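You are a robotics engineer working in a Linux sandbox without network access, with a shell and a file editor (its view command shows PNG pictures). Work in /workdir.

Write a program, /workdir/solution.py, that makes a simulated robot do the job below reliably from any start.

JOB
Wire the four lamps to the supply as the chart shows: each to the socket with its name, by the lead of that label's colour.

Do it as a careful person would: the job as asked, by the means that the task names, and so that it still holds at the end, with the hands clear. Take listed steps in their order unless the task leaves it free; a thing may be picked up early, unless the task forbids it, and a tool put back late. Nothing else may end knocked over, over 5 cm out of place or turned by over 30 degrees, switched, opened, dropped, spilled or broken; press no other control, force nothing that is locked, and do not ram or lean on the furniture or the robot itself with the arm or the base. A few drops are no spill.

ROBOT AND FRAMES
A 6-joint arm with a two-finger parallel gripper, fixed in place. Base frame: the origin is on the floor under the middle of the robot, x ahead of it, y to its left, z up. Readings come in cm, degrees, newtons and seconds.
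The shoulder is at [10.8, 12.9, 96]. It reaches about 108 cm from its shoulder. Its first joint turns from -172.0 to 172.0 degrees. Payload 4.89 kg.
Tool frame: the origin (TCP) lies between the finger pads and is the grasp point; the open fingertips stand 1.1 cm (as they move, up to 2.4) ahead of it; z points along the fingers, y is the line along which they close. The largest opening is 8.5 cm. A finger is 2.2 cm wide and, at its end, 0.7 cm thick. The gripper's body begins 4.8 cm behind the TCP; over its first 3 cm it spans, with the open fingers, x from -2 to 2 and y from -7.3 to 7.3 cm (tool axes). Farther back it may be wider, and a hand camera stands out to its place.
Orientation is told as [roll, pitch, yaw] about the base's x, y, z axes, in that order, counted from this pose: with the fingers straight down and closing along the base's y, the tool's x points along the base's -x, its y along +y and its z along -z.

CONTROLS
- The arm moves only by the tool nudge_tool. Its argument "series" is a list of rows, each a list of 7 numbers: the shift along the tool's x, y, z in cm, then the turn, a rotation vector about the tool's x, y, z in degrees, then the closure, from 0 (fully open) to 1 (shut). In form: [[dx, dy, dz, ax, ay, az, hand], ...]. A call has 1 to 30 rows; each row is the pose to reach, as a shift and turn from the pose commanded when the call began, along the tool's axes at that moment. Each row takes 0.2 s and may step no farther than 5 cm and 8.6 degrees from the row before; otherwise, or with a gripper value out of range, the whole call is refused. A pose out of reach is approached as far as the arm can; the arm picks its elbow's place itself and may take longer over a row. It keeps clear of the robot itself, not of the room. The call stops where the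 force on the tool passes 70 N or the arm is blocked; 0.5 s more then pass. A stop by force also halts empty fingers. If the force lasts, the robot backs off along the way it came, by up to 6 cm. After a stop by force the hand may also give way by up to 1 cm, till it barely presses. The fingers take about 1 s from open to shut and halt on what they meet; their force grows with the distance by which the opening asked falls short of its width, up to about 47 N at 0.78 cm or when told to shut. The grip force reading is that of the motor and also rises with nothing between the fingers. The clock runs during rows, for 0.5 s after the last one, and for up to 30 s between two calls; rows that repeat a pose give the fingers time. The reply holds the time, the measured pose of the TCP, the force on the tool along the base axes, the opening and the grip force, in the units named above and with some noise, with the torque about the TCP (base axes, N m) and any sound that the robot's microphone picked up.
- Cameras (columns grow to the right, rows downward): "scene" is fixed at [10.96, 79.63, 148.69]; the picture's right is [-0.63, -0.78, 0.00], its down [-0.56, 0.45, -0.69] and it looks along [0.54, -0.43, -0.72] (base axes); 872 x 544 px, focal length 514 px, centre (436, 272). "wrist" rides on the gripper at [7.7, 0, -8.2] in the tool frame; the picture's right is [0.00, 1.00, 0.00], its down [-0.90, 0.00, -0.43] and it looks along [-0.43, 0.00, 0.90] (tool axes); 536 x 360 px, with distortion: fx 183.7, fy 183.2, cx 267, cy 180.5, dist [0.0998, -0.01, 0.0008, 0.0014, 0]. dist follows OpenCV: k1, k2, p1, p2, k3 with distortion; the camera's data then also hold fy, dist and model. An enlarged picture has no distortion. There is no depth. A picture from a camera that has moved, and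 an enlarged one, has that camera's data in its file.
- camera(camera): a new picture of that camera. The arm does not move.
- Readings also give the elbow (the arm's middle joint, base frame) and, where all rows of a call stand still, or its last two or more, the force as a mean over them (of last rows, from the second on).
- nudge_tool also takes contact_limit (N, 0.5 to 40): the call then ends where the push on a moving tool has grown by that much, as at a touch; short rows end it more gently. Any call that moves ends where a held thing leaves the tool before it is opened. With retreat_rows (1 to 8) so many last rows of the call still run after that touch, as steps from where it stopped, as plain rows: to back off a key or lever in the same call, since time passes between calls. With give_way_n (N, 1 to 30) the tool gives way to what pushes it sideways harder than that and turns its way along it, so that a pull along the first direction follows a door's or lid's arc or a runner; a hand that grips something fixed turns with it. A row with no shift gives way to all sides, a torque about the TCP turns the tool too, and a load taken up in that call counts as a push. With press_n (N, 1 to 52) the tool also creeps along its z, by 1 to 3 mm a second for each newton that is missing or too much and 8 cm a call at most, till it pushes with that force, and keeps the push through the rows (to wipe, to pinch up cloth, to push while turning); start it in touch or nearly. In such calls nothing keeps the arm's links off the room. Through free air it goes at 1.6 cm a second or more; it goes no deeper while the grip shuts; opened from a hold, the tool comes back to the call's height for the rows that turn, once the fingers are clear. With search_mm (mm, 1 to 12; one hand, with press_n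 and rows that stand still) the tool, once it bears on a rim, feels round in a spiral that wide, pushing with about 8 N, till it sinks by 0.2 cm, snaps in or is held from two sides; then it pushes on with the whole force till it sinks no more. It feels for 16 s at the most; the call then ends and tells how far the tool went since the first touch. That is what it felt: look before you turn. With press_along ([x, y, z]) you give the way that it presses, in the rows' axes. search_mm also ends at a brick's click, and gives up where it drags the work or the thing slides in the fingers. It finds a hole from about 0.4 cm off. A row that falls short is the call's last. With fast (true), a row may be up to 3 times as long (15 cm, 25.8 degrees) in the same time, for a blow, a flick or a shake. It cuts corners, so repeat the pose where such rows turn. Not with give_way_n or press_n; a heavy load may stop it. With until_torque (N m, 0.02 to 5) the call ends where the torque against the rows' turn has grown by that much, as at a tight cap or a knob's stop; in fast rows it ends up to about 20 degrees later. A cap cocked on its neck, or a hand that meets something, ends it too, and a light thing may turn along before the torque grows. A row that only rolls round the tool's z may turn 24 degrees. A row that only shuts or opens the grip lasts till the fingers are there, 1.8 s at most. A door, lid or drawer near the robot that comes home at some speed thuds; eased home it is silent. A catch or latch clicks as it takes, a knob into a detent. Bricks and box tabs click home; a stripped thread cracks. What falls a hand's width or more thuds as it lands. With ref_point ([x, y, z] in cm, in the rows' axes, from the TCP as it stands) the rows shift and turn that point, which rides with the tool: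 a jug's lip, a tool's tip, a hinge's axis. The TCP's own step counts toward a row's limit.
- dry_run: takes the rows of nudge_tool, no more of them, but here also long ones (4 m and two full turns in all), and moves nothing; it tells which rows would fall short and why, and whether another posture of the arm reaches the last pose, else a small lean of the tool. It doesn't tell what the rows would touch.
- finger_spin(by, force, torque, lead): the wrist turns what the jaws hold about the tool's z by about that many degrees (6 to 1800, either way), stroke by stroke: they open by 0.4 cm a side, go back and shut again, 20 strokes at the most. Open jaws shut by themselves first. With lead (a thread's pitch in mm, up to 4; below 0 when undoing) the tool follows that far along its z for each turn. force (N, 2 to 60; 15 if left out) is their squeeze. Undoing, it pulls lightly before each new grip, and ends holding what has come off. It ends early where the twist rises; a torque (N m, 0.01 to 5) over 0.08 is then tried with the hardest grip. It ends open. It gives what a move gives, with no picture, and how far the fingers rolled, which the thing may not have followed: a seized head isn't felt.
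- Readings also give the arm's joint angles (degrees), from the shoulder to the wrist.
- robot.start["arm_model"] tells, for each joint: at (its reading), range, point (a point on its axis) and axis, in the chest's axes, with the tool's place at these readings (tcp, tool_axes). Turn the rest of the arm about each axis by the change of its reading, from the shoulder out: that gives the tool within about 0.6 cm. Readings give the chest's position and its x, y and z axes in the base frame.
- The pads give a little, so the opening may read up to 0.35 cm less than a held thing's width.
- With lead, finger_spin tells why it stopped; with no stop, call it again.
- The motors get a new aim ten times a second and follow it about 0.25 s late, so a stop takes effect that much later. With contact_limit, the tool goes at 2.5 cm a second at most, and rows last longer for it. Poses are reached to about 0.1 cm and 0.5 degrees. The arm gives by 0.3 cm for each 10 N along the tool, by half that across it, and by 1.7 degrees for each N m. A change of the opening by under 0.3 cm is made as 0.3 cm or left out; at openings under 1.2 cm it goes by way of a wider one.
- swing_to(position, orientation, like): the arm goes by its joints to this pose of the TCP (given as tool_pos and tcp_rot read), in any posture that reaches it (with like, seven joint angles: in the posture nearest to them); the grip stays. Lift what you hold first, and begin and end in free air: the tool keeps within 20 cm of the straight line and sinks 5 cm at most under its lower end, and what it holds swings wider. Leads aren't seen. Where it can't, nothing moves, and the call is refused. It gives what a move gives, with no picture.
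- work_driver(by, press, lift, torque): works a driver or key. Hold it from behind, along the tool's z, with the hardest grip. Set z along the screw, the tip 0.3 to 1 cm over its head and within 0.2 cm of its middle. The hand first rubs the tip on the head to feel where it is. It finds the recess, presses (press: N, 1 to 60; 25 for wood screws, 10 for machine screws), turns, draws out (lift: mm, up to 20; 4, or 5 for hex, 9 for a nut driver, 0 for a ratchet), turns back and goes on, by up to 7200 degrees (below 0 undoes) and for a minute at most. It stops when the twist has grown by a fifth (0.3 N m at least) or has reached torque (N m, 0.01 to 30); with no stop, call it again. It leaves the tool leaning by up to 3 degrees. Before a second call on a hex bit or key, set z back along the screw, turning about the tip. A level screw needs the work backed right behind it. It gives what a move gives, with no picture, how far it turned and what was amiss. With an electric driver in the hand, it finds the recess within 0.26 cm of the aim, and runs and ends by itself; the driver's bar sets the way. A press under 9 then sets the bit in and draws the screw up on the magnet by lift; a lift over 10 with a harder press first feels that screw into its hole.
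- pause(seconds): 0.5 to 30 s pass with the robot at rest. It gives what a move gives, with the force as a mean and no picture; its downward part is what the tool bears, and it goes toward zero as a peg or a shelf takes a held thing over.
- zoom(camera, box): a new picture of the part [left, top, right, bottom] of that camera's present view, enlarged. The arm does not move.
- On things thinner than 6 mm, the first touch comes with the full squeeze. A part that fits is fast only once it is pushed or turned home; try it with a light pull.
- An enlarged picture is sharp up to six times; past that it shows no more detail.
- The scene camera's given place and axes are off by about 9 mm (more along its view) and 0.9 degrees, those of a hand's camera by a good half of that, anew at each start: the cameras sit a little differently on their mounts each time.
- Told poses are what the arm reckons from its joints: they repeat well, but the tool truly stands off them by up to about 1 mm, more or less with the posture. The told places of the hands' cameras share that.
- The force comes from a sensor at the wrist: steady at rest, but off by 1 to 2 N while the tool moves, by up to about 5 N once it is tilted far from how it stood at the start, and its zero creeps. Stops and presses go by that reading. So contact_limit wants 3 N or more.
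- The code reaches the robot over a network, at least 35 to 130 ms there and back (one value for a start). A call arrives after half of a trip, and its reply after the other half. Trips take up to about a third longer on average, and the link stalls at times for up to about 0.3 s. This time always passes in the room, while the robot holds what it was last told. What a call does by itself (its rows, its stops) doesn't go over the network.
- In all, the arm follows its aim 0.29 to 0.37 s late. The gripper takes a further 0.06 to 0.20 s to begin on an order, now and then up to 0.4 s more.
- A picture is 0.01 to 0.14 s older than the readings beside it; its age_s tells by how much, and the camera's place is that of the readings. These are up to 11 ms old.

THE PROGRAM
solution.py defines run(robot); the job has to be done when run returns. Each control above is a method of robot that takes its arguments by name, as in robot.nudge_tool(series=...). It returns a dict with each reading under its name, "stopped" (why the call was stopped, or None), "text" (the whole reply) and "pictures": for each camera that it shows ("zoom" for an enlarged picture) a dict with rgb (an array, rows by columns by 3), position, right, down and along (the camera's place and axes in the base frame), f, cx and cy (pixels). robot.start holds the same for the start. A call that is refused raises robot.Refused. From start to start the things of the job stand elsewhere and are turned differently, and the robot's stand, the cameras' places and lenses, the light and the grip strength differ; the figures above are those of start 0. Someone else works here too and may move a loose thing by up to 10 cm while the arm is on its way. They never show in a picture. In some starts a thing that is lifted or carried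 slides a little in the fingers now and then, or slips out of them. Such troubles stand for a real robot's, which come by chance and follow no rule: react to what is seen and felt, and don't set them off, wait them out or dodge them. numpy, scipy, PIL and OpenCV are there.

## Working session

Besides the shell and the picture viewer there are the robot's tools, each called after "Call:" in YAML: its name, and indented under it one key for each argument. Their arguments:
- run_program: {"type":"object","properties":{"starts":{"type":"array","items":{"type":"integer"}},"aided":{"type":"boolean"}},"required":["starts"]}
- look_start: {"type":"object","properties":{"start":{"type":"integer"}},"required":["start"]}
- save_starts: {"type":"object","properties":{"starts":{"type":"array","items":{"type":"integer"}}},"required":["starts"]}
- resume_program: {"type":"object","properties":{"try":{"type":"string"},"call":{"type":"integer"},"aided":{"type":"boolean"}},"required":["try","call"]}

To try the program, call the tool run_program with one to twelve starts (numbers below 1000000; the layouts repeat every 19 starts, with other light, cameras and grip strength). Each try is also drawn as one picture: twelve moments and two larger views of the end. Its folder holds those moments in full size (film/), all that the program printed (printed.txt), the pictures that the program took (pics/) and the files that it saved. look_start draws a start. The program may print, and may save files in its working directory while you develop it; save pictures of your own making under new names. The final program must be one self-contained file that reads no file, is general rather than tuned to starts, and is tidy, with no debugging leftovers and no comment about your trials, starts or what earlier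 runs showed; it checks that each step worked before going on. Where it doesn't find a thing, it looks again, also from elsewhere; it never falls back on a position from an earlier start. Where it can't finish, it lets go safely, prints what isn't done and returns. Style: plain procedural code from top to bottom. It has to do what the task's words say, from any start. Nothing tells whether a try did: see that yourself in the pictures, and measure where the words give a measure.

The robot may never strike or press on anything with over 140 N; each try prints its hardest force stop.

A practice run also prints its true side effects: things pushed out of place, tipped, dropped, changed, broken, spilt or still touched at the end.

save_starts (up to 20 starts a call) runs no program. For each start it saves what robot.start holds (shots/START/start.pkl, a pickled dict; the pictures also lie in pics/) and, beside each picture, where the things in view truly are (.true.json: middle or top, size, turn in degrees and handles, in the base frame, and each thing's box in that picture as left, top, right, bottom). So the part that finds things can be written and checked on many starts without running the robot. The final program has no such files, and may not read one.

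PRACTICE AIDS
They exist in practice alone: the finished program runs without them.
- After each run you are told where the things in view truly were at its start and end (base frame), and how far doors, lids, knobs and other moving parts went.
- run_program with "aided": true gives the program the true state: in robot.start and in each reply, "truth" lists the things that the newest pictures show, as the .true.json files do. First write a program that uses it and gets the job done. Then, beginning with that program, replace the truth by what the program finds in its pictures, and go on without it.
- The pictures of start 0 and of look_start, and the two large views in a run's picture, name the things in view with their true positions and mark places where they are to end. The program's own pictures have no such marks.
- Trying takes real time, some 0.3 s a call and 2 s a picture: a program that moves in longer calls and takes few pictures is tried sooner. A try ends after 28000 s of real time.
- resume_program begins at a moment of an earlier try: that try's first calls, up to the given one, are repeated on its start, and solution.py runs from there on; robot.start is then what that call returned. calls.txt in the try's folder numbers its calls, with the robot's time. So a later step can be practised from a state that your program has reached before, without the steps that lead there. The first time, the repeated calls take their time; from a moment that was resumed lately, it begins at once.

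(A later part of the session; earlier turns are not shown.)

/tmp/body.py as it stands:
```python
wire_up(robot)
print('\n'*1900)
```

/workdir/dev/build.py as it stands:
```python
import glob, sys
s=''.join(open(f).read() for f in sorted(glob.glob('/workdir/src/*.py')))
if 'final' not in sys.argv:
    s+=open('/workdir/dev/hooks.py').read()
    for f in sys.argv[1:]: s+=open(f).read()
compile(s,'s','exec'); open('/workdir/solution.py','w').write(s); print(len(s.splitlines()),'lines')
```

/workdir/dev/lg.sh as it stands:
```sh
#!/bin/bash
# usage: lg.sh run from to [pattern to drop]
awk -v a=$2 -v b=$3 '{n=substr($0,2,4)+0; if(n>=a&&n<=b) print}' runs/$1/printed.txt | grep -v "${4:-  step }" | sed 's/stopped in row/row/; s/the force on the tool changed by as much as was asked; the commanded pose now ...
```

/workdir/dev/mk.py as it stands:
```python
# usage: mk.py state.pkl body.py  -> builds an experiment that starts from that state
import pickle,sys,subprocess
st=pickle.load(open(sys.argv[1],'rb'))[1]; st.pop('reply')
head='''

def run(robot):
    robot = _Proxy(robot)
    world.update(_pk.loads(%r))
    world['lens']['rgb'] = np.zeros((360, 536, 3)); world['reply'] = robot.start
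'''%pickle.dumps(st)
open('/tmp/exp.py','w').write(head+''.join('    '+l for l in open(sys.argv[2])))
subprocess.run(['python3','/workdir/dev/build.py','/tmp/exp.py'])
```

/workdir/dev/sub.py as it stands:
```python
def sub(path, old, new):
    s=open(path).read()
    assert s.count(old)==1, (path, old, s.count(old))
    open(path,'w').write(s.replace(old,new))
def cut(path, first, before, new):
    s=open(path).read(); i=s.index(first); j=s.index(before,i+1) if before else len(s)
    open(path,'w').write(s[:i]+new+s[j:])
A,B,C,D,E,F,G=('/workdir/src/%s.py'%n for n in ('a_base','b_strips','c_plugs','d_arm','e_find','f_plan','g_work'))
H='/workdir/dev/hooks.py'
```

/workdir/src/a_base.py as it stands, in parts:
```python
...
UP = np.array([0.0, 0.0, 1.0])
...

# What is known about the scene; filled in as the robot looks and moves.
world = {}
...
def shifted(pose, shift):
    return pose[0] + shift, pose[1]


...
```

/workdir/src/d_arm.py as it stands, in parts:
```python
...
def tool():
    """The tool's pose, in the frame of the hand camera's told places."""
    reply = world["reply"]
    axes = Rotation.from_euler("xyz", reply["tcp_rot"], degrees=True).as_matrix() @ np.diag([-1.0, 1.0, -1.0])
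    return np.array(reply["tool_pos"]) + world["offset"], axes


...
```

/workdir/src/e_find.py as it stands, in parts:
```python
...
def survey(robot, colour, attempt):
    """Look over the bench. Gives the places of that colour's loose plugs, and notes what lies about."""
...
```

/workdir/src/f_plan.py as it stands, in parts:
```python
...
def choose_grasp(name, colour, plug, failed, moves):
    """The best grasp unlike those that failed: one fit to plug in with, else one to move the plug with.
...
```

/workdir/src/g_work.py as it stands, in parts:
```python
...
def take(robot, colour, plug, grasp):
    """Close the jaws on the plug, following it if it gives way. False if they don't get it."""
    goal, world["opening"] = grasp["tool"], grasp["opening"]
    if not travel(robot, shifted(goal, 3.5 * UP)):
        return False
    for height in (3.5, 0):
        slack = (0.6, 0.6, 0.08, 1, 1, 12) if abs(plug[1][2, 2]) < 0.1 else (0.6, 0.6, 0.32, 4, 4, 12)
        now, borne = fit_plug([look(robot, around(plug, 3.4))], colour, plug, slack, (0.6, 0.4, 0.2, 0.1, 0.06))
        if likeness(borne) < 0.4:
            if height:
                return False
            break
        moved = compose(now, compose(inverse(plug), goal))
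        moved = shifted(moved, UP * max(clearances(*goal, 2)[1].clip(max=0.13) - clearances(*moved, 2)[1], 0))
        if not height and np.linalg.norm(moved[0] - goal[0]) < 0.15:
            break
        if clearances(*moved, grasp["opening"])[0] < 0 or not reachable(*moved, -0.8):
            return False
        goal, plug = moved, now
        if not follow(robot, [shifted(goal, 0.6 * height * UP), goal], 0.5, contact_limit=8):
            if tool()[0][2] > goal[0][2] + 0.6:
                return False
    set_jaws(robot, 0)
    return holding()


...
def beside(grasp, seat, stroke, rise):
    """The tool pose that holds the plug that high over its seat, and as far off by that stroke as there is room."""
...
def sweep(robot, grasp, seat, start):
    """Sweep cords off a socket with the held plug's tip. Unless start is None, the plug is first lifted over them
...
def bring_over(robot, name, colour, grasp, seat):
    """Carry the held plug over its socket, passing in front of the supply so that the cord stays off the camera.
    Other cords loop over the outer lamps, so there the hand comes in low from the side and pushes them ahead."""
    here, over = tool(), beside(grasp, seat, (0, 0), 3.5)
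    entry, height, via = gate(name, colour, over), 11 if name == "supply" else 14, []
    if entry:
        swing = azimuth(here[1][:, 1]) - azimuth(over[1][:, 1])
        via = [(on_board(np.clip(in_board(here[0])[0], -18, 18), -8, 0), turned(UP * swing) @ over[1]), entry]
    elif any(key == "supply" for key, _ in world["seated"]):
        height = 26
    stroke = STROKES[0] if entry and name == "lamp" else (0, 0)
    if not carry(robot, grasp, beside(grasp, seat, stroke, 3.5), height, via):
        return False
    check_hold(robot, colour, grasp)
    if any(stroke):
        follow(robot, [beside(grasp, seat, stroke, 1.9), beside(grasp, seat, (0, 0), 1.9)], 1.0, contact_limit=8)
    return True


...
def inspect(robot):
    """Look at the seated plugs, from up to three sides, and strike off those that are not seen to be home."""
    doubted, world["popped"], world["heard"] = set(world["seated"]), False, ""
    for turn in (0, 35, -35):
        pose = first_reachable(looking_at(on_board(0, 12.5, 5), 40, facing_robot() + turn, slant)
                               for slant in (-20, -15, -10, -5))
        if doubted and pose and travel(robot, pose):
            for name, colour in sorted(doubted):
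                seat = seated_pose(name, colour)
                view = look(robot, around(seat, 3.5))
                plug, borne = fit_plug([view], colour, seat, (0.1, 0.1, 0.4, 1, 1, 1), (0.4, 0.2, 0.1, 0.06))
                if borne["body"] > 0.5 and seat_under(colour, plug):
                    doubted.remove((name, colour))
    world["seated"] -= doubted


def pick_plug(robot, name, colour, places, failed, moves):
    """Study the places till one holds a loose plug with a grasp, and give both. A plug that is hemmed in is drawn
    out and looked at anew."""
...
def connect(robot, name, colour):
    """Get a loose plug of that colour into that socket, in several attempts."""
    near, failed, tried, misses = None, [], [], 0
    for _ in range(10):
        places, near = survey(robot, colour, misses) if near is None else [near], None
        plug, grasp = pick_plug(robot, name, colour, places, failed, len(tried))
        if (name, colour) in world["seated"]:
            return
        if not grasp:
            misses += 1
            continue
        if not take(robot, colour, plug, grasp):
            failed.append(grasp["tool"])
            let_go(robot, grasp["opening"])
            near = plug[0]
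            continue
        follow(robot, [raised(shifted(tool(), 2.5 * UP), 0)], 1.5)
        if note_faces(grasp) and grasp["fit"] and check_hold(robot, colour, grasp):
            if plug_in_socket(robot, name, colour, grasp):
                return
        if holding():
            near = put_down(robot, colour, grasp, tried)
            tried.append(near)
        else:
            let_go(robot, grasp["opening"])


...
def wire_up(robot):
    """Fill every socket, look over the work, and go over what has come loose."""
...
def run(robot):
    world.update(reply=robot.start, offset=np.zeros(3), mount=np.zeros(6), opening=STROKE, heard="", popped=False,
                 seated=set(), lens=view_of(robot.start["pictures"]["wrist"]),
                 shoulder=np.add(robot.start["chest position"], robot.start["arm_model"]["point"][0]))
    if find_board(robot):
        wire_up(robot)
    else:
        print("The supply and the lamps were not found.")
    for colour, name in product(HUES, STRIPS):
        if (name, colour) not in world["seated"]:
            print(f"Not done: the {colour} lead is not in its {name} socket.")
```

View /workdir/runs/047_start123/film.png

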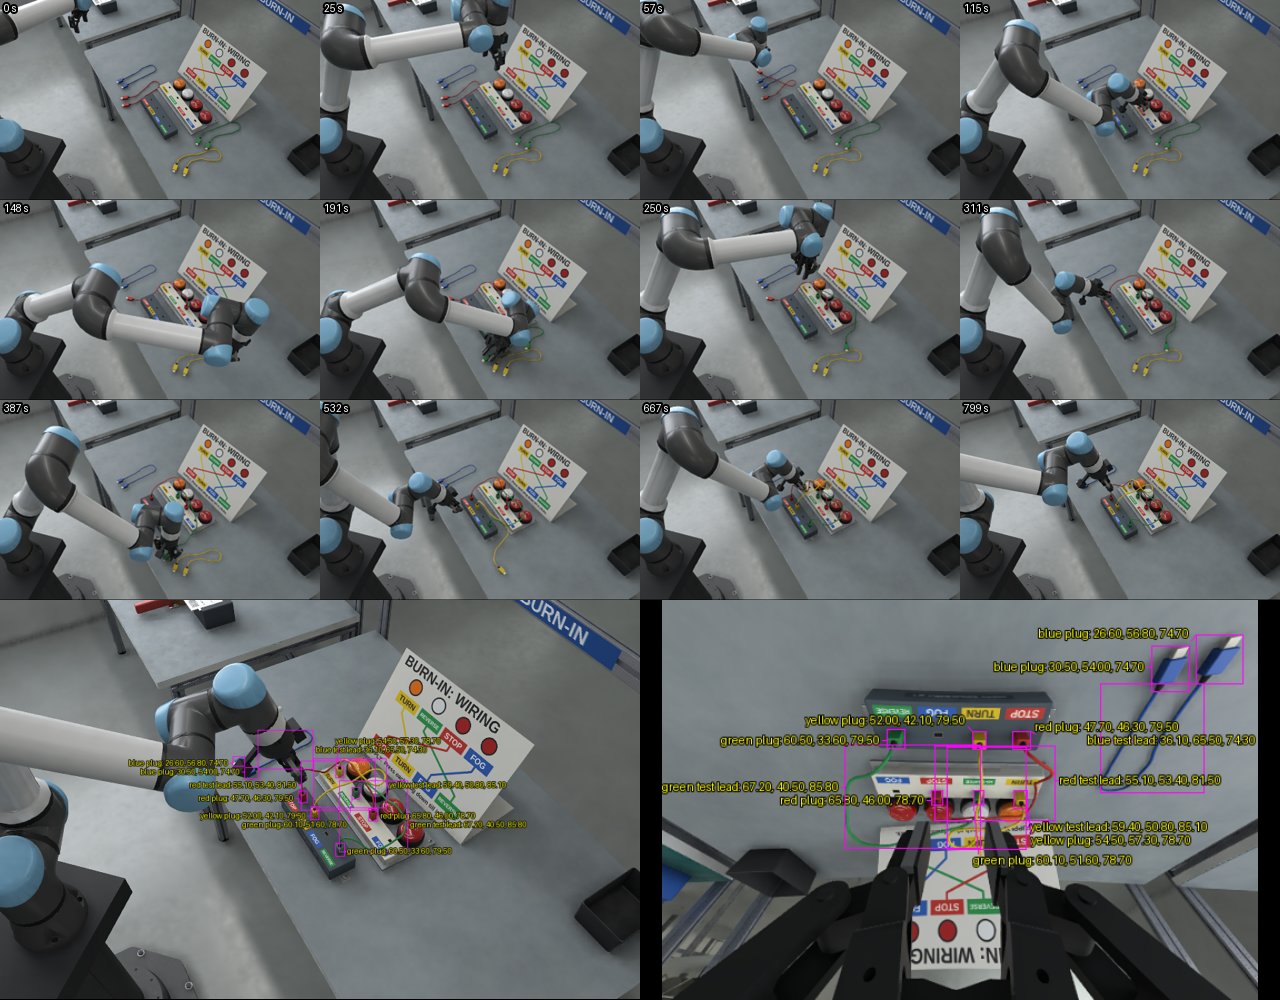

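```bash
cd /workdir && cp -r src dev/src_bak8 && python3 - <<'E'
exec(open('/workdir/dev/sub.py').read())
sub(G,'''    """Look at the seated plugs, from up to three sides, and strike off those that are not seen to be home."""
    doubted, world["popped"], world["heard"] = set(world["seated"]), False, ""
''','''    """Look at the seated plugs, from up to three sides. Strike off those that are not seen to be home,
    and note which of them stand high in their sockets."""
    doubted, world["popped"], world["heard"] = set(world["seated"]), False, ""
''')
sub(G,'''                    doubted.remove((name, colour))
    world["seated"] -= doubted
''','''                    doubted.remove((name, colour))
                    world["risen"].pop((name, colour), None)
                elif borne["body"] > 0.8:
                    world["risen"][name, colour] = shifted(seat, (plug[0][2] - seat[0][2]) * UP)
    world["seated"] -= doubted
''')
sub(G,'''        places, near = survey(robot, colour, misses) if near is None else [near], None
        plug, grasp = pick_plug(robot, name, colour, places, failed, len(tried))
''','''        plug = world["risen"].pop((name, colour), None)
        grasp = plug and choose_grasp(name, colour, plug, failed, 0)
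        if not grasp:
            places, near = survey(robot, colour, misses) if near is None else [near], None
            plug, grasp = pick_plug(robot, name, colour, places, failed, len(tried))
''')
sub(G,'''    """Get a loose plug of that colour into that socket, in several attempts."""''','''    """Get a plug of that colour into that socket, in several attempts. One that stands high in it is pulled first."""''')
sub(G,'''seated=set(), lens=''','''seated=set(), risen={}, lens=''')
E
cat > /tmp/reseat.py <<'E'
world.setdefault('popped', False); world['risen'] = {}
inspect(robot)
print(world['risen'])
wire_up(robot)
print('. ' + '\n' * 2990 + 'END')
E
ls runs/043_start143/*inspect*; python3 dev/mk.py runs/043_start143/d0449_inspect.pkl /tmp/reseat.py; sed -n 430,440p runs/043_start143/calls.txt
```

```text
runs/043_start143/d0449_inspect.pkl
runs/043_start143/d0471_inspect.pkl
runs/043_start143/d0493_inspect.pkl
1727 lines
430 823.4 s nudge_tool
431 824.7 s nudge_tool
432 828.0 s nudge_tool
433 828.1 s zoom
434 837.0 s nudge_tool
435 839.5 s nudge_tool
436 846.0 s nudge_tool
437 847.7 s nudge_tool
438 847.8 s zoom
439 848.1 s zoom
440 848.5 s zoom
```

Call:
resume_program:
  try: "043_start143"
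  call: 436

```text
start 143: the program ran to its end; ended at 1014 s after 105 calls; force stops 0; side effects: none; picture: runs/048_start143/film.png
truly, at the start (base frame, cm): blue test lead middle [44.1, 76.4, 74.4]; blue plug middle [30.9, 77.7, 74.7], turned -84.0 degrees; blue plug middle [32.1, 73.1, 74.7], turned -87.0 degrees; red test lead middle [44.2, 70.2, 74.5]; red plug middle [38.0, 58.8, 74.7], turned -19.0 degrees; red plug middle [42.7, 57.5, 74.7], turned -18.0 degrees; green test lead middle [86.4, 31.4, 74.4]; green plug middle [73.4, 30.4, 74.7], turned -80.0 degrees; green plug middle [75.0, 26.0, 74.7], turned -73.0 degrees; yellow test lead middle [93.7, 25.8, 74.4]; yellow plug middle [83.6, 18.1, 74.7], turned -45.0 degrees; yellow plug middle [87.0, 14.8, 74.7], turned -42.0 degrees
truly, at the end (base frame, cm): blue test lead middle [61.1, 45.1, 83.3]; blue plug middle [71.4, 40.3, 78.7], turned -44.0 degrees; blue plug middle [56.2, 37.8, 79.5], turned -44.0 degrees; red test lead middle [51.1, 49.5, 80.6]; red plug middle [47.7, 46.3, 79.6], turned -45.0 degrees; red plug middle [65.7, 46.0, 78.8], turned -45.0 degrees; green test lead middle [64.6, 41.1, 82.3]; green plug middle [60.1, 51.6, 78.7], turned -46.0 degrees; green plug middle [60.4, 33.6, 79.5], turned -44.0 degrees; yellow test lead middle [56.4, 46.1, 82.4]; yellow plug middle [52.0, 42.1, 79.5], turned -47.0 degrees; yellow plug middle [54.5, 57.3, 78.7], turned -44.0 degrees








































































































































































































































































































































































































































































































































































































































































































































































































































































































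























































































































































































































































































































































































































































































































































































































































































































































































































































































































































































































































































































































































































































































































































































































































































































































































































































































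END
```

```bash
cd /workdir && dev/lg.sh 048_start143 0 130 | grep -v '^\s*$' | head -90; ls runs/048_start143/pics | grep png | tail -30
```

```text
[   2  847.7]     fit 2 moved [-0.04  0.07 -0.03] 0.9deg [1.   0.33 1.  ] 
[   3  847.7]     fit 3 moved [-0.03 -0.    0.04] 1.3deg [1.   0.83 1.  ] 
[   4  847.7]     fit 4 moved [-0.05  0.04  0.04] 1.0deg [1.  0.5 1. ] 
[   5  847.7]     fit 5 moved [-0.09 -0.06  0.44] 2.7deg [1.   0.17 1.  ] 
[   6  847.7]     fit 6 moved [-0.03  0.04  0.07] 0.4deg [1. 0. 1.] 
[   7  847.7]     fit 7 moved [-0.09  0.01  0.11] 1.5deg [1. 0. 1.] 
[   8  847.7]     fit 8 moved [ 0.01 -0.    0.16] 0.9deg [1. 0. 1.] 
[   9  847.7]     fit 9 moved [-0.01 -0.02  0.16] 1.2deg [1. 0. 1.] 
[  11  850.8]     fit 11 moved [-0.05 -0.06  0.35] 2.6deg [1.   0.5  0.86] 
[  13  853.6]     fit 13 moved [-0.09  0.09  0.28] 2.2deg [1. 0. 1.] 
[  13  853.6] inspect -> open [('lamp', 'yellow')] 
{('lamp', 'yellow'): (array([54.44, 57.25, 79.16]), array([[ 0.71, -0.71, -0.  ],
       [-0.71, -0.71, -0.  ],
       [-0.  ,  0.  , -1.  ]]))}
[  13  853.6] connect ======= lamp yellow
[  13  853.6] choose_grasp -> fit True cost 0.0 w 1.8 open 3.4 held [-0.18  0.    2.02] a 60.0 yaw 0.0 gap 0.30 
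[  15  856.6]     fit 15 moved [-0.18 -0.02  0.11] 6.1deg [0.85 0.5  0.62] 
[  17  859.2]     fit 17 moved [ 0.15  0.1  -0.06] 6.9deg [0.65 0.2  1.  ] 
[  19  862.0] take -> True width 1.83 
[  20  862.0]   ! nudge_tool None pop F [0.0, -1.0, -0.1] w 1.8 at [-12.05  11.42   9.05]
[  21  863.3] pose_in_hand -> [-0.04 -0.01  1.91] a 60.8 yaw 1.1 gap 0.29 borne 4.5 est tilt 1.8 
[  22  863.3]   ! nudge_tool row 11: LIMIT None F [4.0, -0.6, -0.7] w 1.8 at [-12.15  -7.    13.84]
[  23  874.2]   ! nudge_tool row 3: LIMIT None F [8.4, 0.3, -2.6] w 1.8 at [-11.9   -6.64  17.68]
[  24  876.9]   ! nudge_tool row 2: LIMIT None F [10.0, 0.4, -6.3] w 1.8 at [-11.56  -6.25  19.05]
[  24  878.5] bring_over -> False at [-11.67  -6.29  19.05] 
[  24  878.5] resting_place -> [-37.5    5.     1.28] head -60 down -0 roll 0 
[  25  878.5]   ! nudge_tool row 4: LIMIT None F [10.2, -2.3, -2.3] w 1.8 at [-16.37  -3.46  16.18]
[  26  882.7]   ! nudge_tool row 2: LIMIT None F [11.1, -3.1, -3.3] w 1.8 at [-17.07  -2.6   15.9 ]
[  27  884.3]   ! nudge_tool row 2: LIMIT None F [10.7, -4.1, -4.3] w 1.8 at [-16.73  -2.37  17.22]
[  27  886.0] resting_place -> [-31.5   -1.     1.28] head -60 down -0 roll 0 
[  28  886.0]   ! nudge_tool row 2: LIMIT None F [12.6, -3.5, -3.5] w 1.8 at [-17.39  -1.86  16.17]
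[  29  888.0]   ! nudge_tool row 2: LIMIT None F [13.1, -3.6, -3.7] w 1.8 at [-17.74  -1.41  15.74]
[  30  889.4]   ! nudge_tool row 2: LIMIT None F [11.3, -4.3, -4.0] w 1.8 at [-17.14  -1.25  17.18]
[  30  891.1] resting_place -> [-27.    -7.     1.28] head -45 down -0 roll 0 
[  31  891.1]   ! nudge_tool row 2: LIMIT None F [11.7, -2.9, -2.9] w 1.8 at [-17.5   -1.4   16.03]
[  32  893.1]   ! nudge_tool row 2: LIMIT None F [12.3, -3.0, -1.7] w 1.8 at [-17.54  -1.37  15.77]
[  33  894.5]   ! nudge_tool row 2: LIMIT None F [10.5, -4.3, -4.7] w 1.8 at [-17.03  -1.26  17.08]
[  44  918.6] plug_in -> [-15.33  -2.7    1.81] head -24 down 20 roll 52 
[  44  918.6] choose_grasp -> fit True cost 1.3 w 1.8 open 3.4 held [-0.63  0.    2.27] a 60.0 yaw 0.0 gap 0.30 
[  46  923.0]     fit 46 moved [ 0.03 -0.08  0.07] 0.6deg [0.55 1.   0.44] 
[  48  925.5]     fit 48 moved [ 0.1   0.09 -0.27] 4.7deg [0.93 1.   0.78] 
[  50  928.2] take -> True width 1.8 
[  52  929.5] pose_in_hand -> [-0.86 -0.03  2.35] a 63.4 yaw -0.4 gap 0.35 borne 4.9 est tilt 65.4 
[  55  947.2] pose_in_hand -> [-0.99 -0.03  2.55] a 54.0 yaw 0.0 gap 0.17 borne 4.5 est tilt 9.6 
[  56  951.7] bring_over -> True at [-12.08  10.16   8.04] 
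[  60  955.3] pose_in_hand -> [-0.96 -0.02  2.52] a 54.2 yaw 0.2 gap 0.16 borne 4.9 est tilt 0.3 
[  60  955.3] socket_seen -> [-0.02  0.12  0.  ] 
[  61  956.4] cords_at -> - 
[  61  956.4] take_aim -> [-1.01 -0.02  2.59] a 54.2 yaw 0.2 gap 0.20 tip [ 0.34 -0.02  4.46] 
[  62  957.9] line_up -> err [-0.02  0.03  0.03] 0.4 
[  66  962.6] press -> False 0.90 
[  68  963.7] pose_in_hand -> [-0.95 -0.01  2.49] a 53.9 yaw 0.6 gap 0.14 borne 4.9 est tilt 0.6 
[  73  968.8] pose_in_hand -> [-0.94 -0.02  2.47] a 54.4 yaw 0.3 gap 0.15 borne 4.6 est tilt 0.7 
[  73  968.8] socket_seen -> [-0.04  0.08  0.  ] 
[  74  969.8] cords_at -> - 
[  74  969.8] take_aim -> [-0.95 -0.02  2.5 ] a 54.4 yaw 0.3 gap 0.16 tip [ 0.38 -0.01  4.37] 
[  76  973.0] line_up -> err [0.02 0.   0.03] 0.6 
[  83  980.6]   ! nudge_tool None snap F [0.1, 0.4, 14.9] w 1.8 at [-11.97  10.33   6.12]
[  86  985.5] press -> True -0.06 
[  88  986.8]     fit 88 moved [-0.   -0.    0.01] 0.3deg [0.68 0.   1.  ] 
[  88  986.8] stays_down -> down 
[  94 1009.2] come_clear -> at [-16.2  -11.03  30.  ] 
[  94 1009.2] connect -> ======= lamp yellow True (4.1s)
[  96 1010.9]     fit 96 moved [-0.01  0.05  0.  ] 0.8deg [0.89 0.5  0.75] 
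[  97 1010.9]     fit 97 moved [-0.05 -0.01  0.03] 0.5deg [0.44 0.17 0.38] 
[  98 1010.9]     fit 98 moved [-0.09  0.07  0.02] 1.7deg [0.85 0.17 0.38] 
[  99 1010.9]     fit 99 moved [-0.01  0.01  0.09] 0.5deg [1.   0.33 1.  ] 
[ 100 1010.9]     fit 100 moved [-0.03  0.02  0.07] 0.7deg [1. 0. 1.] 
[ 101 1010.9]     fit 101 moved [-0.09  0.02  0.06] 1.8deg [1. 0. 1.] 
[ 102 1010.9]     fit 102 moved [ 0.   -0.02  0.15] 0.4deg [1. 0. 1.] 
[ 103 1010.9]     fit 103 moved [-0.01 -0.03  0.15] 1.5deg [1. 0. 1.] 
[ 105 1013.9]     fit 105 moved [-0.04 -0.04  0.  ] 0.4deg [0.57 0.   0.62] 
[ 105 1013.9] inspect -> open [] 
. 
END
491_zoom.png
492_zoom.png
493_zoom.png
495_zoom.png
497_zoom.png
499_zoom.png
501_zoom.png
505_zoom.png
523_zoom.png
525_zoom.png
527_zoom.png
529_zoom.png
532_zoom.png
534_zoom.png
538_zoom.png
541_zoom.png
546_zoom.png
554_zoom.png
559_zoom.png
575_zoom.png
578_zoom.png
583_zoom.png
584_zoom.png
585_zoom.png
586_zoom.png
587_zoom.png
588_zoom.png
589_zoom.png
590_zoom.png
592_zoom.png
```

View /workdir/runs/048_start143/film.png

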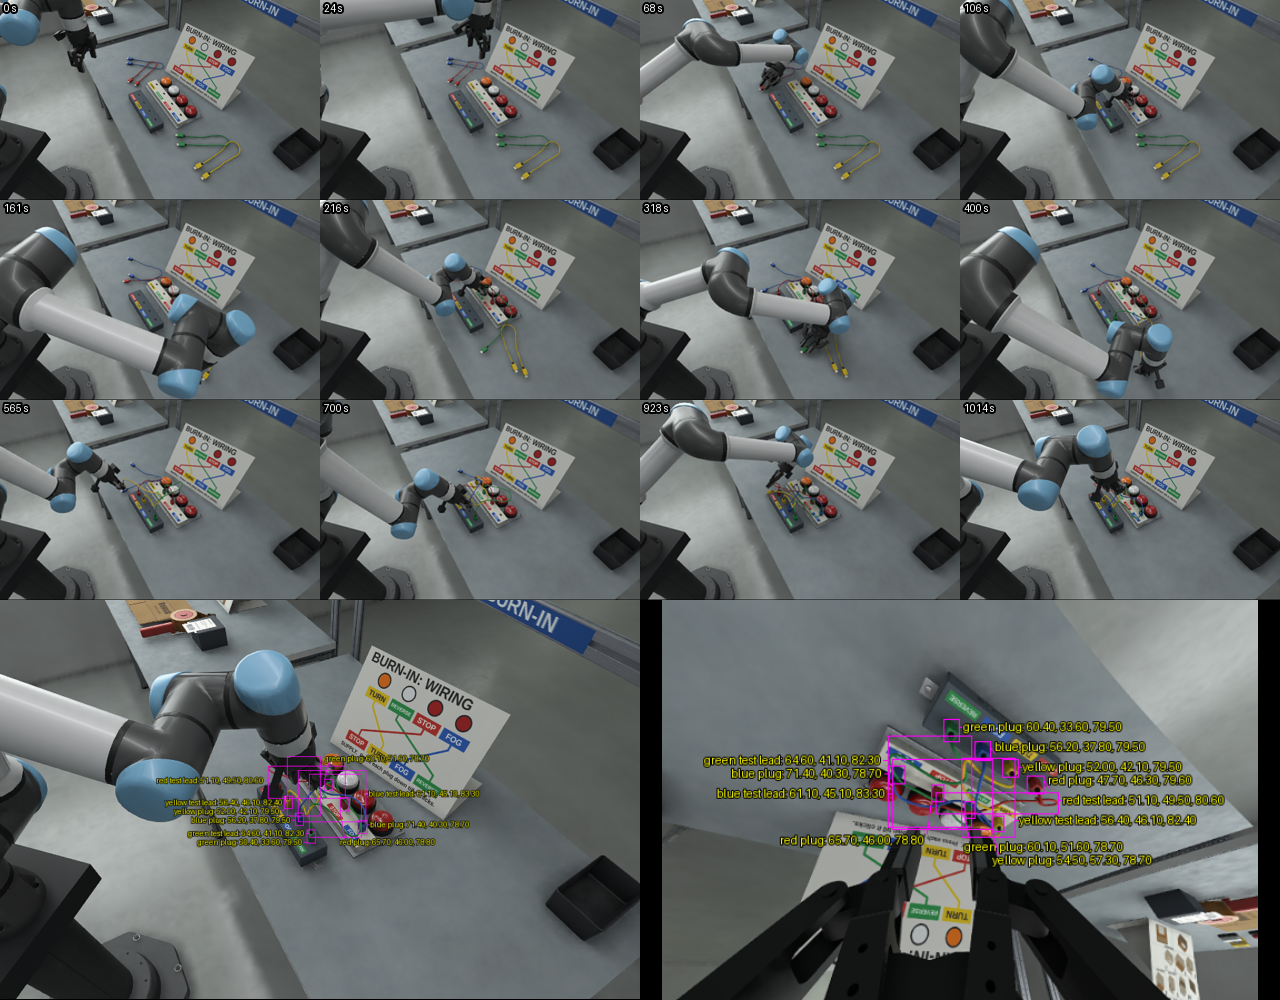

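```bash
cd /workdir && python3 - <<'E'
exec(open('/workdir/dev/sub.py').read())
sub(G,'''    Other cords loop over the outer lamps, so there the hand comes in low from the side and pushes them ahead."""
    here, over = tool(), beside(grasp, seat, (0, 0), 3.5)
''','''    Other cords loop over the outer lamps, so there the hand comes in low from the side and pushes them ahead.
    A plug that has just been pulled from that socket only sweeps it."""
    here, over = tool(), beside(grasp, seat, (0, 0), 3.5)
    if np.linalg.norm(here[0] - over[0]) < 2:
        sweep(robot, grasp, seat, None)
        return True
''')
E
python3 dev/mk.py runs/043_start143/d0449_inspect.pkl /tmp/reseat.py
```

```text
1731 lines
```

Call:
resume_program:
  try: "043_start143"
  call: 436

```text
start 143: the program ran to its end; ended at 971 s after 95 calls; force stops 0; side effects: none; picture: runs/049_start143/film.png
truly, at the start (base frame, cm): blue test lead middle [44.1, 76.4, 74.4]; blue plug middle [30.9, 77.7, 74.7], turned -84.0 degrees; blue plug middle [32.1, 73.1, 74.7], turned -87.0 degrees; red test lead middle [44.2, 70.2, 74.5]; red plug middle [38.0, 58.8, 74.7], turned -19.0 degrees; red plug middle [42.7, 57.5, 74.7], turned -18.0 degrees; green test lead middle [86.4, 31.4, 74.4]; green plug middle [73.4, 30.4, 74.7], turned -80.0 degrees; green plug middle [75.0, 26.0, 74.7], turned -73.0 degrees; yellow test lead middle [93.7, 25.8, 74.4]; yellow plug middle [83.6, 18.1, 74.7], turned -45.0 degrees; yellow plug middle [87.0, 14.8, 74.7], turned -42.0 degrees
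truly, at the end (base frame, cm): blue test lead middle [61.2, 45.5, 84.1]; blue plug middle [71.4, 40.3, 78.7], turned -45.0 degrees; blue plug middle [56.3, 37.9, 79.5], turned -44.0 degrees; red test lead middle [56.3, 52.5, 82.3]; red plug middle [47.7, 46.3, 79.5], turned -46.0 degrees; red plug middle [65.8, 45.9, 78.7], turned -45.0 degrees; green test lead middle [66.8, 43.8, 83.0]; green plug middle [60.1, 51.6, 78.7], turned -46.0 degrees; green plug middle [60.4, 33.6, 79.5], turned -43.0 degrees; yellow test lead middle [59.3, 45.7, 83.1]; yellow plug middle [52.0, 42.1, 79.5], turned -47.0 degrees; yellow plug middle [54.4, 57.3, 78.7], turned -45.0 degrees























































































































































































































































































































































































































































































































































































































































































































































































































































































































































































































































































































































































































































































































































































































































































































































































































































































































































































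








































































































































































































































































































































































































































































































































































































































































































































































































END
```

```bash
cd /workdir && dev/lg.sh 049_start143 13 130 | grep -v '^\s*$' | head -70; cat dev/build.py; cat dev/sum.sh; cat dev/pics.py
```

```text
[  13  853.6]     fit 13 moved [-0.1   0.08  0.3 ] 2.1deg [1.   0.   0.67] 
[  13  853.6] inspect -> open [('lamp', 'yellow')] 
[  13  853.6] connect ======= lamp yellow
[  13  853.6] choose_grasp -> fit True cost 0.0 w 1.8 open 3.4 held [-0.18  0.    2.02] a 60.0 yaw 0.0 gap 0.30 
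[  15  856.6]     fit 15 moved [-0.18 -0.02  0.08] 7.0deg [0.89 0.67 0.5 ] 
[  15  856.6] take -> False width 3.48 
[  24  868.1] plug_in -> [-12.17  12.84   4.35] head 127 down 71 roll 39 
[  24  868.1] choose_grasp -> fit True cost 3.7 w 1.8 open 2.5 held [-0.18  0.    2.02] a 60.0 yaw 0.0 gap 0.30 
[  26  873.0]     fit 26 moved [-0.36 -0.1   0.19] 6.5deg [0.21 0.5  0.5 ] 
[  26  873.0] take -> False width 2.49 
[  35  885.4] plug_in -> [-12.15  12.47   5.06] head 124 down 87 roll 57 
[  35  885.4] choose_grasp -> fit True cost 1.2 w 1.8 open 3.4 held [-0.18 -0.    2.02] a 60.0 yaw 0.0 gap 0.30 
[  37  889.7]     fit 37 moved [-0.02 -0.07  0.08] 1.4deg [0.96 0.17 0.43] 
[  39  892.1]     fit 39 moved [ 0.02  0.04 -0.03] 3.1deg [0.66 0.5  1.  ] 
[  40  893.9] take -> True width 2.07 
[  41  893.9]   ! nudge_tool None pop F [-0.6, -2.2, 0.1] w 1.83 at [-12.54  11.33   9.19]
[  42  895.2] pose_in_hand -> [-0.37 -0.01  2.26] a 60.8 yaw 0.3 gap 0.43 borne 3.9 est tilt 4.3 
[  48  910.1] sweep -> SWEPT at [-12.09  11.12   7.81] 
[  48  910.1] bring_over -> True at [-12.09  11.12   7.81] 
[  52  913.7] pose_in_hand -> [-0.4  -0.02  2.28] a 61.4 yaw 0.2 gap 0.46 borne 4.8 est tilt 0.6 
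[  52  913.7] socket_seen -> [-0.05  0.06  0.  ] 
[  53  914.8] cords_at -> - 
[  53  914.8] take_aim -> [-0.42 -0.03  2.33] a 61.4 yaw 0.2 gap 0.48 tip [ 0.68 -0.01  4.35] 
[  55  918.0] line_up -> err [ 0.02 -0.01  0.09] 0.5 
[  59  922.7] press -> False 0.98 
[  61  923.8] pose_in_hand -> [-0.41 -0.03  2.31] a 59.9 yaw 0.2 gap 0.44 borne 4.8 est tilt 1.6 
[  66  928.9] pose_in_hand -> [-0.43 -0.02  2.32] a 60.7 yaw 0.3 gap 0.45 borne 4.7 est tilt 1.1 
[  66  928.9] socket_seen -> [-0.04  0.11  0.  ] 
[  67  930.0] cords_at -> - 
[  67  930.0] take_aim -> [-0.47 -0.03  2.39] a 60.7 yaw 0.3 gap 0.49 tip [ 0.65 -0.01  4.39] 
[  68  931.5] line_up -> err [-0.   -0.    0.07] 0.6 
[  75  939.2]   ! nudge_tool None snap F [1.0, 0.1, 16.3] w 1.8 at [-12.    11.06   6.46]
[  78  944.2] press -> True -0.04 
[  80  945.5]     fit 80 moved [-0.01 -0.01  0.03] 0.4deg [0.75 0.   1.  ] 
[  80  945.5] stays_down -> down 
[  86  967.6] come_clear -> at [-16.14  -9.87  30.02] 
[  86  967.6] connect -> ======= lamp yellow True (3.6s)
[  88  969.3]     fit 88 moved [-0.03  0.06 -0.02] 0.8deg [1.   0.17 1.  ] 
[  89  969.3]     fit 89 moved [-0.04 -0.01  0.02] 0.6deg [0.93 0.67 0.25] 
[  90  969.3]     fit 90 moved [-0.01  0.02  0.04] 1.3deg [1.   0.17 1.  ] 
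[  91  969.3]     fit 91 moved [-0.05 -0.    0.08] 0.2deg [0.89 0.5  1.  ] 
[  92  969.3]     fit 92 moved [-0.04  0.02  0.1 ] 0.7deg [1. 0. 1.] 
[  93  969.3]     fit 93 moved [-0.09  0.    0.1 ] 1.6deg [1. 0. 1.] 
[  94  969.3]     fit 94 moved [-0.01 -0.03  0.14] 0.4deg [1. 0. 1.] 
[  95  969.3]     fit 95 moved [-0.02 -0.04  0.15] 1.4deg [1. 0. 1.] 
[  95  969.3] inspect -> open [] 
import glob, sys
s=''.join(open(f).read() for f in sorted(glob.glob('/workdir/src/*.py')))
if 'final' not in sys.argv:
    s+=open('/workdir/dev/hooks.py').read()
    for f in sys.argv[1:]: s+=open(f).read()
compile(s,'s','exec'); open('/workdir/solution.py','w').write(s); print(len(s.splitlines()),'lines')
#!/bin/bash
for r in "$@"; do echo "== $r"; grep "connect ->\|press -> False\|  ! \|inspect\|APART\|CORDS\|RISES\|resting_place\|choose_grasp\|take -> False\|plug_in -> None\|survey -> \[\]\|socket_seen -> None\|bring_over -> False\|Not done\|refused\|Traceback" runs/$r/printed.txt | sed 's/stopped in row/row/; s/the force on the tool changed by as much as was asked; the commanded pose now lies on the row.s line, as far along as the tool got/LIMIT/; s/choose_grasp -> //; s/held \[[^]]*\]//; s/gap 0.30//; s/connect -> =======/=/; s/nudge_tool //; s/ open [0-9.]*  */ /; s/ yaw -\?0.0//; s/resting_place -> /rest /; s/down -\?0 roll 0//; s/([0-9.]*s)//' | grep -v "None snap" | cut -c1-125 | awk '{sub(/ +[0-9.]+\]/,"]"); printf "%s", $0; if ($0 ~ /\] = |inspect|Not done/) printf "\n"; else printf " "}' | tr -s ' '; done
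import sys,glob
sys.path.insert(0,'/workdir/dev')
from grid import grid
import cv2
def pic(run,call):
    fs=sorted(glob.glob(f'runs/{run}/pics/*_zoom.png'),key=lambda f:int(f.split('/')[-1].split('_')[0]))
    z=[int(l.split()[0]) for l in open(f'runs/{run}/calls.txt') if l.split()[-1]=='zoom']
    k=min(range(len(z)),key=lambda i:abs(z[i]-call)); im=cv2.imread(fs[k])[:,:,::-1].copy()
    cv2.putText(im,f'{run[4:]}:{z[k]}',(6,24),0,0.8,(255,255,0),2); return im
if __name__=='__main__':
    run=None; ims=[]
    for s in sys.argv[3:]:
        if ':' in s: run,s=s.split(':')
        ims.append(pic(run,int(s)))
    grid(ims,int(sys.argv[1]),'dev/v.png',int(sys.argv[2]))
```

```bash
cd /workdir && python3 - <<'E'
exec(open('/workdir/dev/sub.py').read())
sub(G,'''    for height in (3.5, 0):
        slack = (0.6, 0.6, 0.08, 1, 1, 12) if abs(plug[1][2, 2]) < 0.1 else (0.6, 0.6, 0.32, 4, 4, 12)
''','''    slack = (0.6, 0.6, 0.08, 1, 1, 12) if abs(plug[1][2, 2]) < 0.1 else (0.6, 0.6, 0.32, 4, 4, 12)
    for height in (3.5, 0):
''')
sub(G,'''    slack = (0.6, 0.6, 0.08, 1, 1, 12) if abs(plug[1][2, 2]) < 0.1 else (0.6, 0.6, 0.32, 4, 4, 12)
''','''    lies, stands = abs(plug[1][2, 2]) < 0.1, plug[1][2, 2] < -0.999
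    slack = IN_SOCKET if stands else (0.6, 0.6, 0.08, 1, 1, 12) if lies else (0.6, 0.6, 0.32, 4, 4, 12)
''')
sub(G,'''seat, (0.1, 0.1, 0.4, 1, 1, 1), (0.4''','''seat, IN_SOCKET, (0.4''')
sub(A,'''# What is known about the scene;''','''# How far a plug that stands in its socket may well be off, along and about the base axes.
IN_SOCKET = (0.1, 0.1, 0.4, 1, 1, 1)

# What is known about the scene;''')
E
python3 dev/mk.py runs/043_start143/d0449_inspect.pkl /tmp/reseat.py
```

```text
1735 lines
```

Call:
resume_program:
  try: "043_start143"
  call: 436

```text
start 143: the program ran to its end; ended at 947 s after 74 calls; force stops 0; side effects: none; picture: runs/050_start143/film.png
truly, at the start (base frame, cm): blue test lead middle [44.1, 76.4, 74.4]; blue plug middle [30.9, 77.7, 74.7], turned -84.0 degrees; blue plug middle [32.1, 73.1, 74.7], turned -87.0 degrees; red test lead middle [44.2, 70.2, 74.5]; red plug middle [38.0, 58.8, 74.7], turned -19.0 degrees; red plug middle [42.7, 57.5, 74.7], turned -18.0 degrees; green test lead middle [86.4, 31.4, 74.4]; green plug middle [73.4, 30.4, 74.7], turned -80.0 degrees; green plug middle [75.0, 26.0, 74.7], turned -73.0 degrees; yellow test lead middle [93.7, 25.8, 74.4]; yellow plug middle [83.6, 18.1, 74.7], turned -45.0 degrees; yellow plug middle [87.0, 14.8, 74.7], turned -42.0 degrees
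truly, at the end (base frame, cm): blue test lead middle [60.9, 45.5, 83.4]; blue plug middle [71.4, 40.3, 78.7], turned -44.0 degrees; blue plug middle [56.2, 37.9, 79.5], turned -44.0 degrees; red test lead middle [56.7, 51.4, 81.8]; red plug middle [47.7, 46.3, 79.5], turned -46.0 degrees; red plug middle [65.8, 45.9, 78.7], turned -45.0 degrees; green test lead middle [66.4, 44.1, 83.3]; green plug middle [60.1, 51.6, 78.7], turned -46.0 degrees; green plug middle [60.4, 33.6, 79.5], turned -44.0 degrees; yellow test lead middle [59.2, 46.6, 82.4]; yellow plug middle [52.0, 42.1, 79.5], turned -47.0 degrees; yellow plug middle [54.5, 57.3, 78.7], turned -45.0 degrees























































































































































































































































































































































































































































































































































































































































































































































































































































































































































































































































































































































































































































































































































































































































































































































































































































































































































































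








































































































































































































































































































































































































































































































































































































































































































































































































END
```

```bash
cd /workdir && dev/lg.sh 050_start143 13 130 | grep -v '^\s*$' | grep -v "  fit" | head -30; cp -r src dev/src_bak9; python3 dev/build.py final && awk 'length>120{print FILENAME": "FNR": "length}' solution.py; python3 - <<'E'
import ast,re
s=open('/workdir/solution.py').read(); t=ast.parse(s)
names=[n.name for n in t.body if isinstance(n,ast.FunctionDef)]
for n in t.body:
    if isinstance(n,ast.Assign):
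        for x in ast.walk(n.targets[0]):
            if isinstance(x,ast.Name): names.append(x.id)
    if isinstance(n,(ast.Import,ast.ImportFrom)):
        names+= [a.asname or a.name for a in n.names]
print([n for n in names if len(re.findall(r'\b'+re.escape(n)+r'\b',s))<2])
for f in [n for n in ast.walk(t) if isinstance(n,ast.FunctionDef)]:
    st={x.id for x in ast.walk(f) if isinstance(x,ast.Name) and isinstance(x.ctx,ast.Store)}|{a.arg for a in f.args.args}
    ld={x.id for x in ast.walk(f) if isinstance(x,ast.Name) and isinstance(x.ctx,ast.Load)}
    if st-ld-{'_'}: print(f.name, st-ld-{'_'})
E
grep -n "open(\|truth\|pickle" solution.py
```

```text
[  13  853.7] inspect -> open [('lamp', 'yellow')] 
[  13  853.7] connect ======= lamp yellow
[  13  853.7] choose_grasp -> fit True cost 0.0 w 1.8 open 3.4 held [-0.18  0.    2.02] a 60.0 yaw 0.0 gap 0.30 
[  18  860.8] take -> True width 1.8 
[  19  860.8]   ! nudge_tool None pop F [0.3, -1.7, -0.5] w 1.8 at [-12.05  11.32   9.24]
[  20  862.1] pose_in_hand -> [-0.11 -0.01  2.09] a 61.4 yaw 0.6 gap 0.42 borne 4.1 est tilt 2.2 
[  26  877.3] sweep -> SWEPT at [-12.06  11.36   7.74] 
[  26  877.3] bring_over -> True at [-12.06  11.36   7.74] 
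[  31  882.3] pose_in_hand -> [-0.1  -0.02  2.08] a 61.2 yaw 0.5 gap 0.42 borne 4.8 est tilt 0.2 
[  31  882.3] socket_seen -> [-0.03  0.08  0.  ] 
[  32  883.3] cords_at -> CORDS ['red'] 
[  32  883.3] take_aim -> [-0.15 -0.02  2.18] a 61.2 yaw 0.5 gap 0.47 tip [ 0.96 -0.    4.19] 
[  38  897.3] sweep -> SWEPT at [-12.09  11.3    7.8 ] 
[  43  902.2] pose_in_hand -> [-0.13 -0.01  2.14] a 59.7 yaw 0.7 gap 0.43 borne 4.8 est tilt 1.3 
[  43  902.2] socket_seen -> [-0.05  0.05  0.  ] 
[  44  903.3] cords_at -> - 
[  44  903.3] take_aim -> [-0.17 -0.01  2.21] a 59.7 yaw 0.7 gap 0.47 tip [0.99 0.02 4.2 ] 
[  47  908.1] line_up -> err [ 0.   -0.02 -0.02] 0.6 
[  54  915.7]   ! nudge_tool None snap F [-0.1, -2.6, 17.8] w 1.8 at [-12.02  11.33   6.49]
[  57  920.7] press -> True -0.02 
[  59  922.0] stays_down -> down 
[  65  944.2] come_clear -> at [-16.21  -9.82  30.04] 
[  65  944.2] connect -> ======= lamp yellow True (1.3s)
[  74  945.9] inspect -> open [] 
1627 lines
['run']
```

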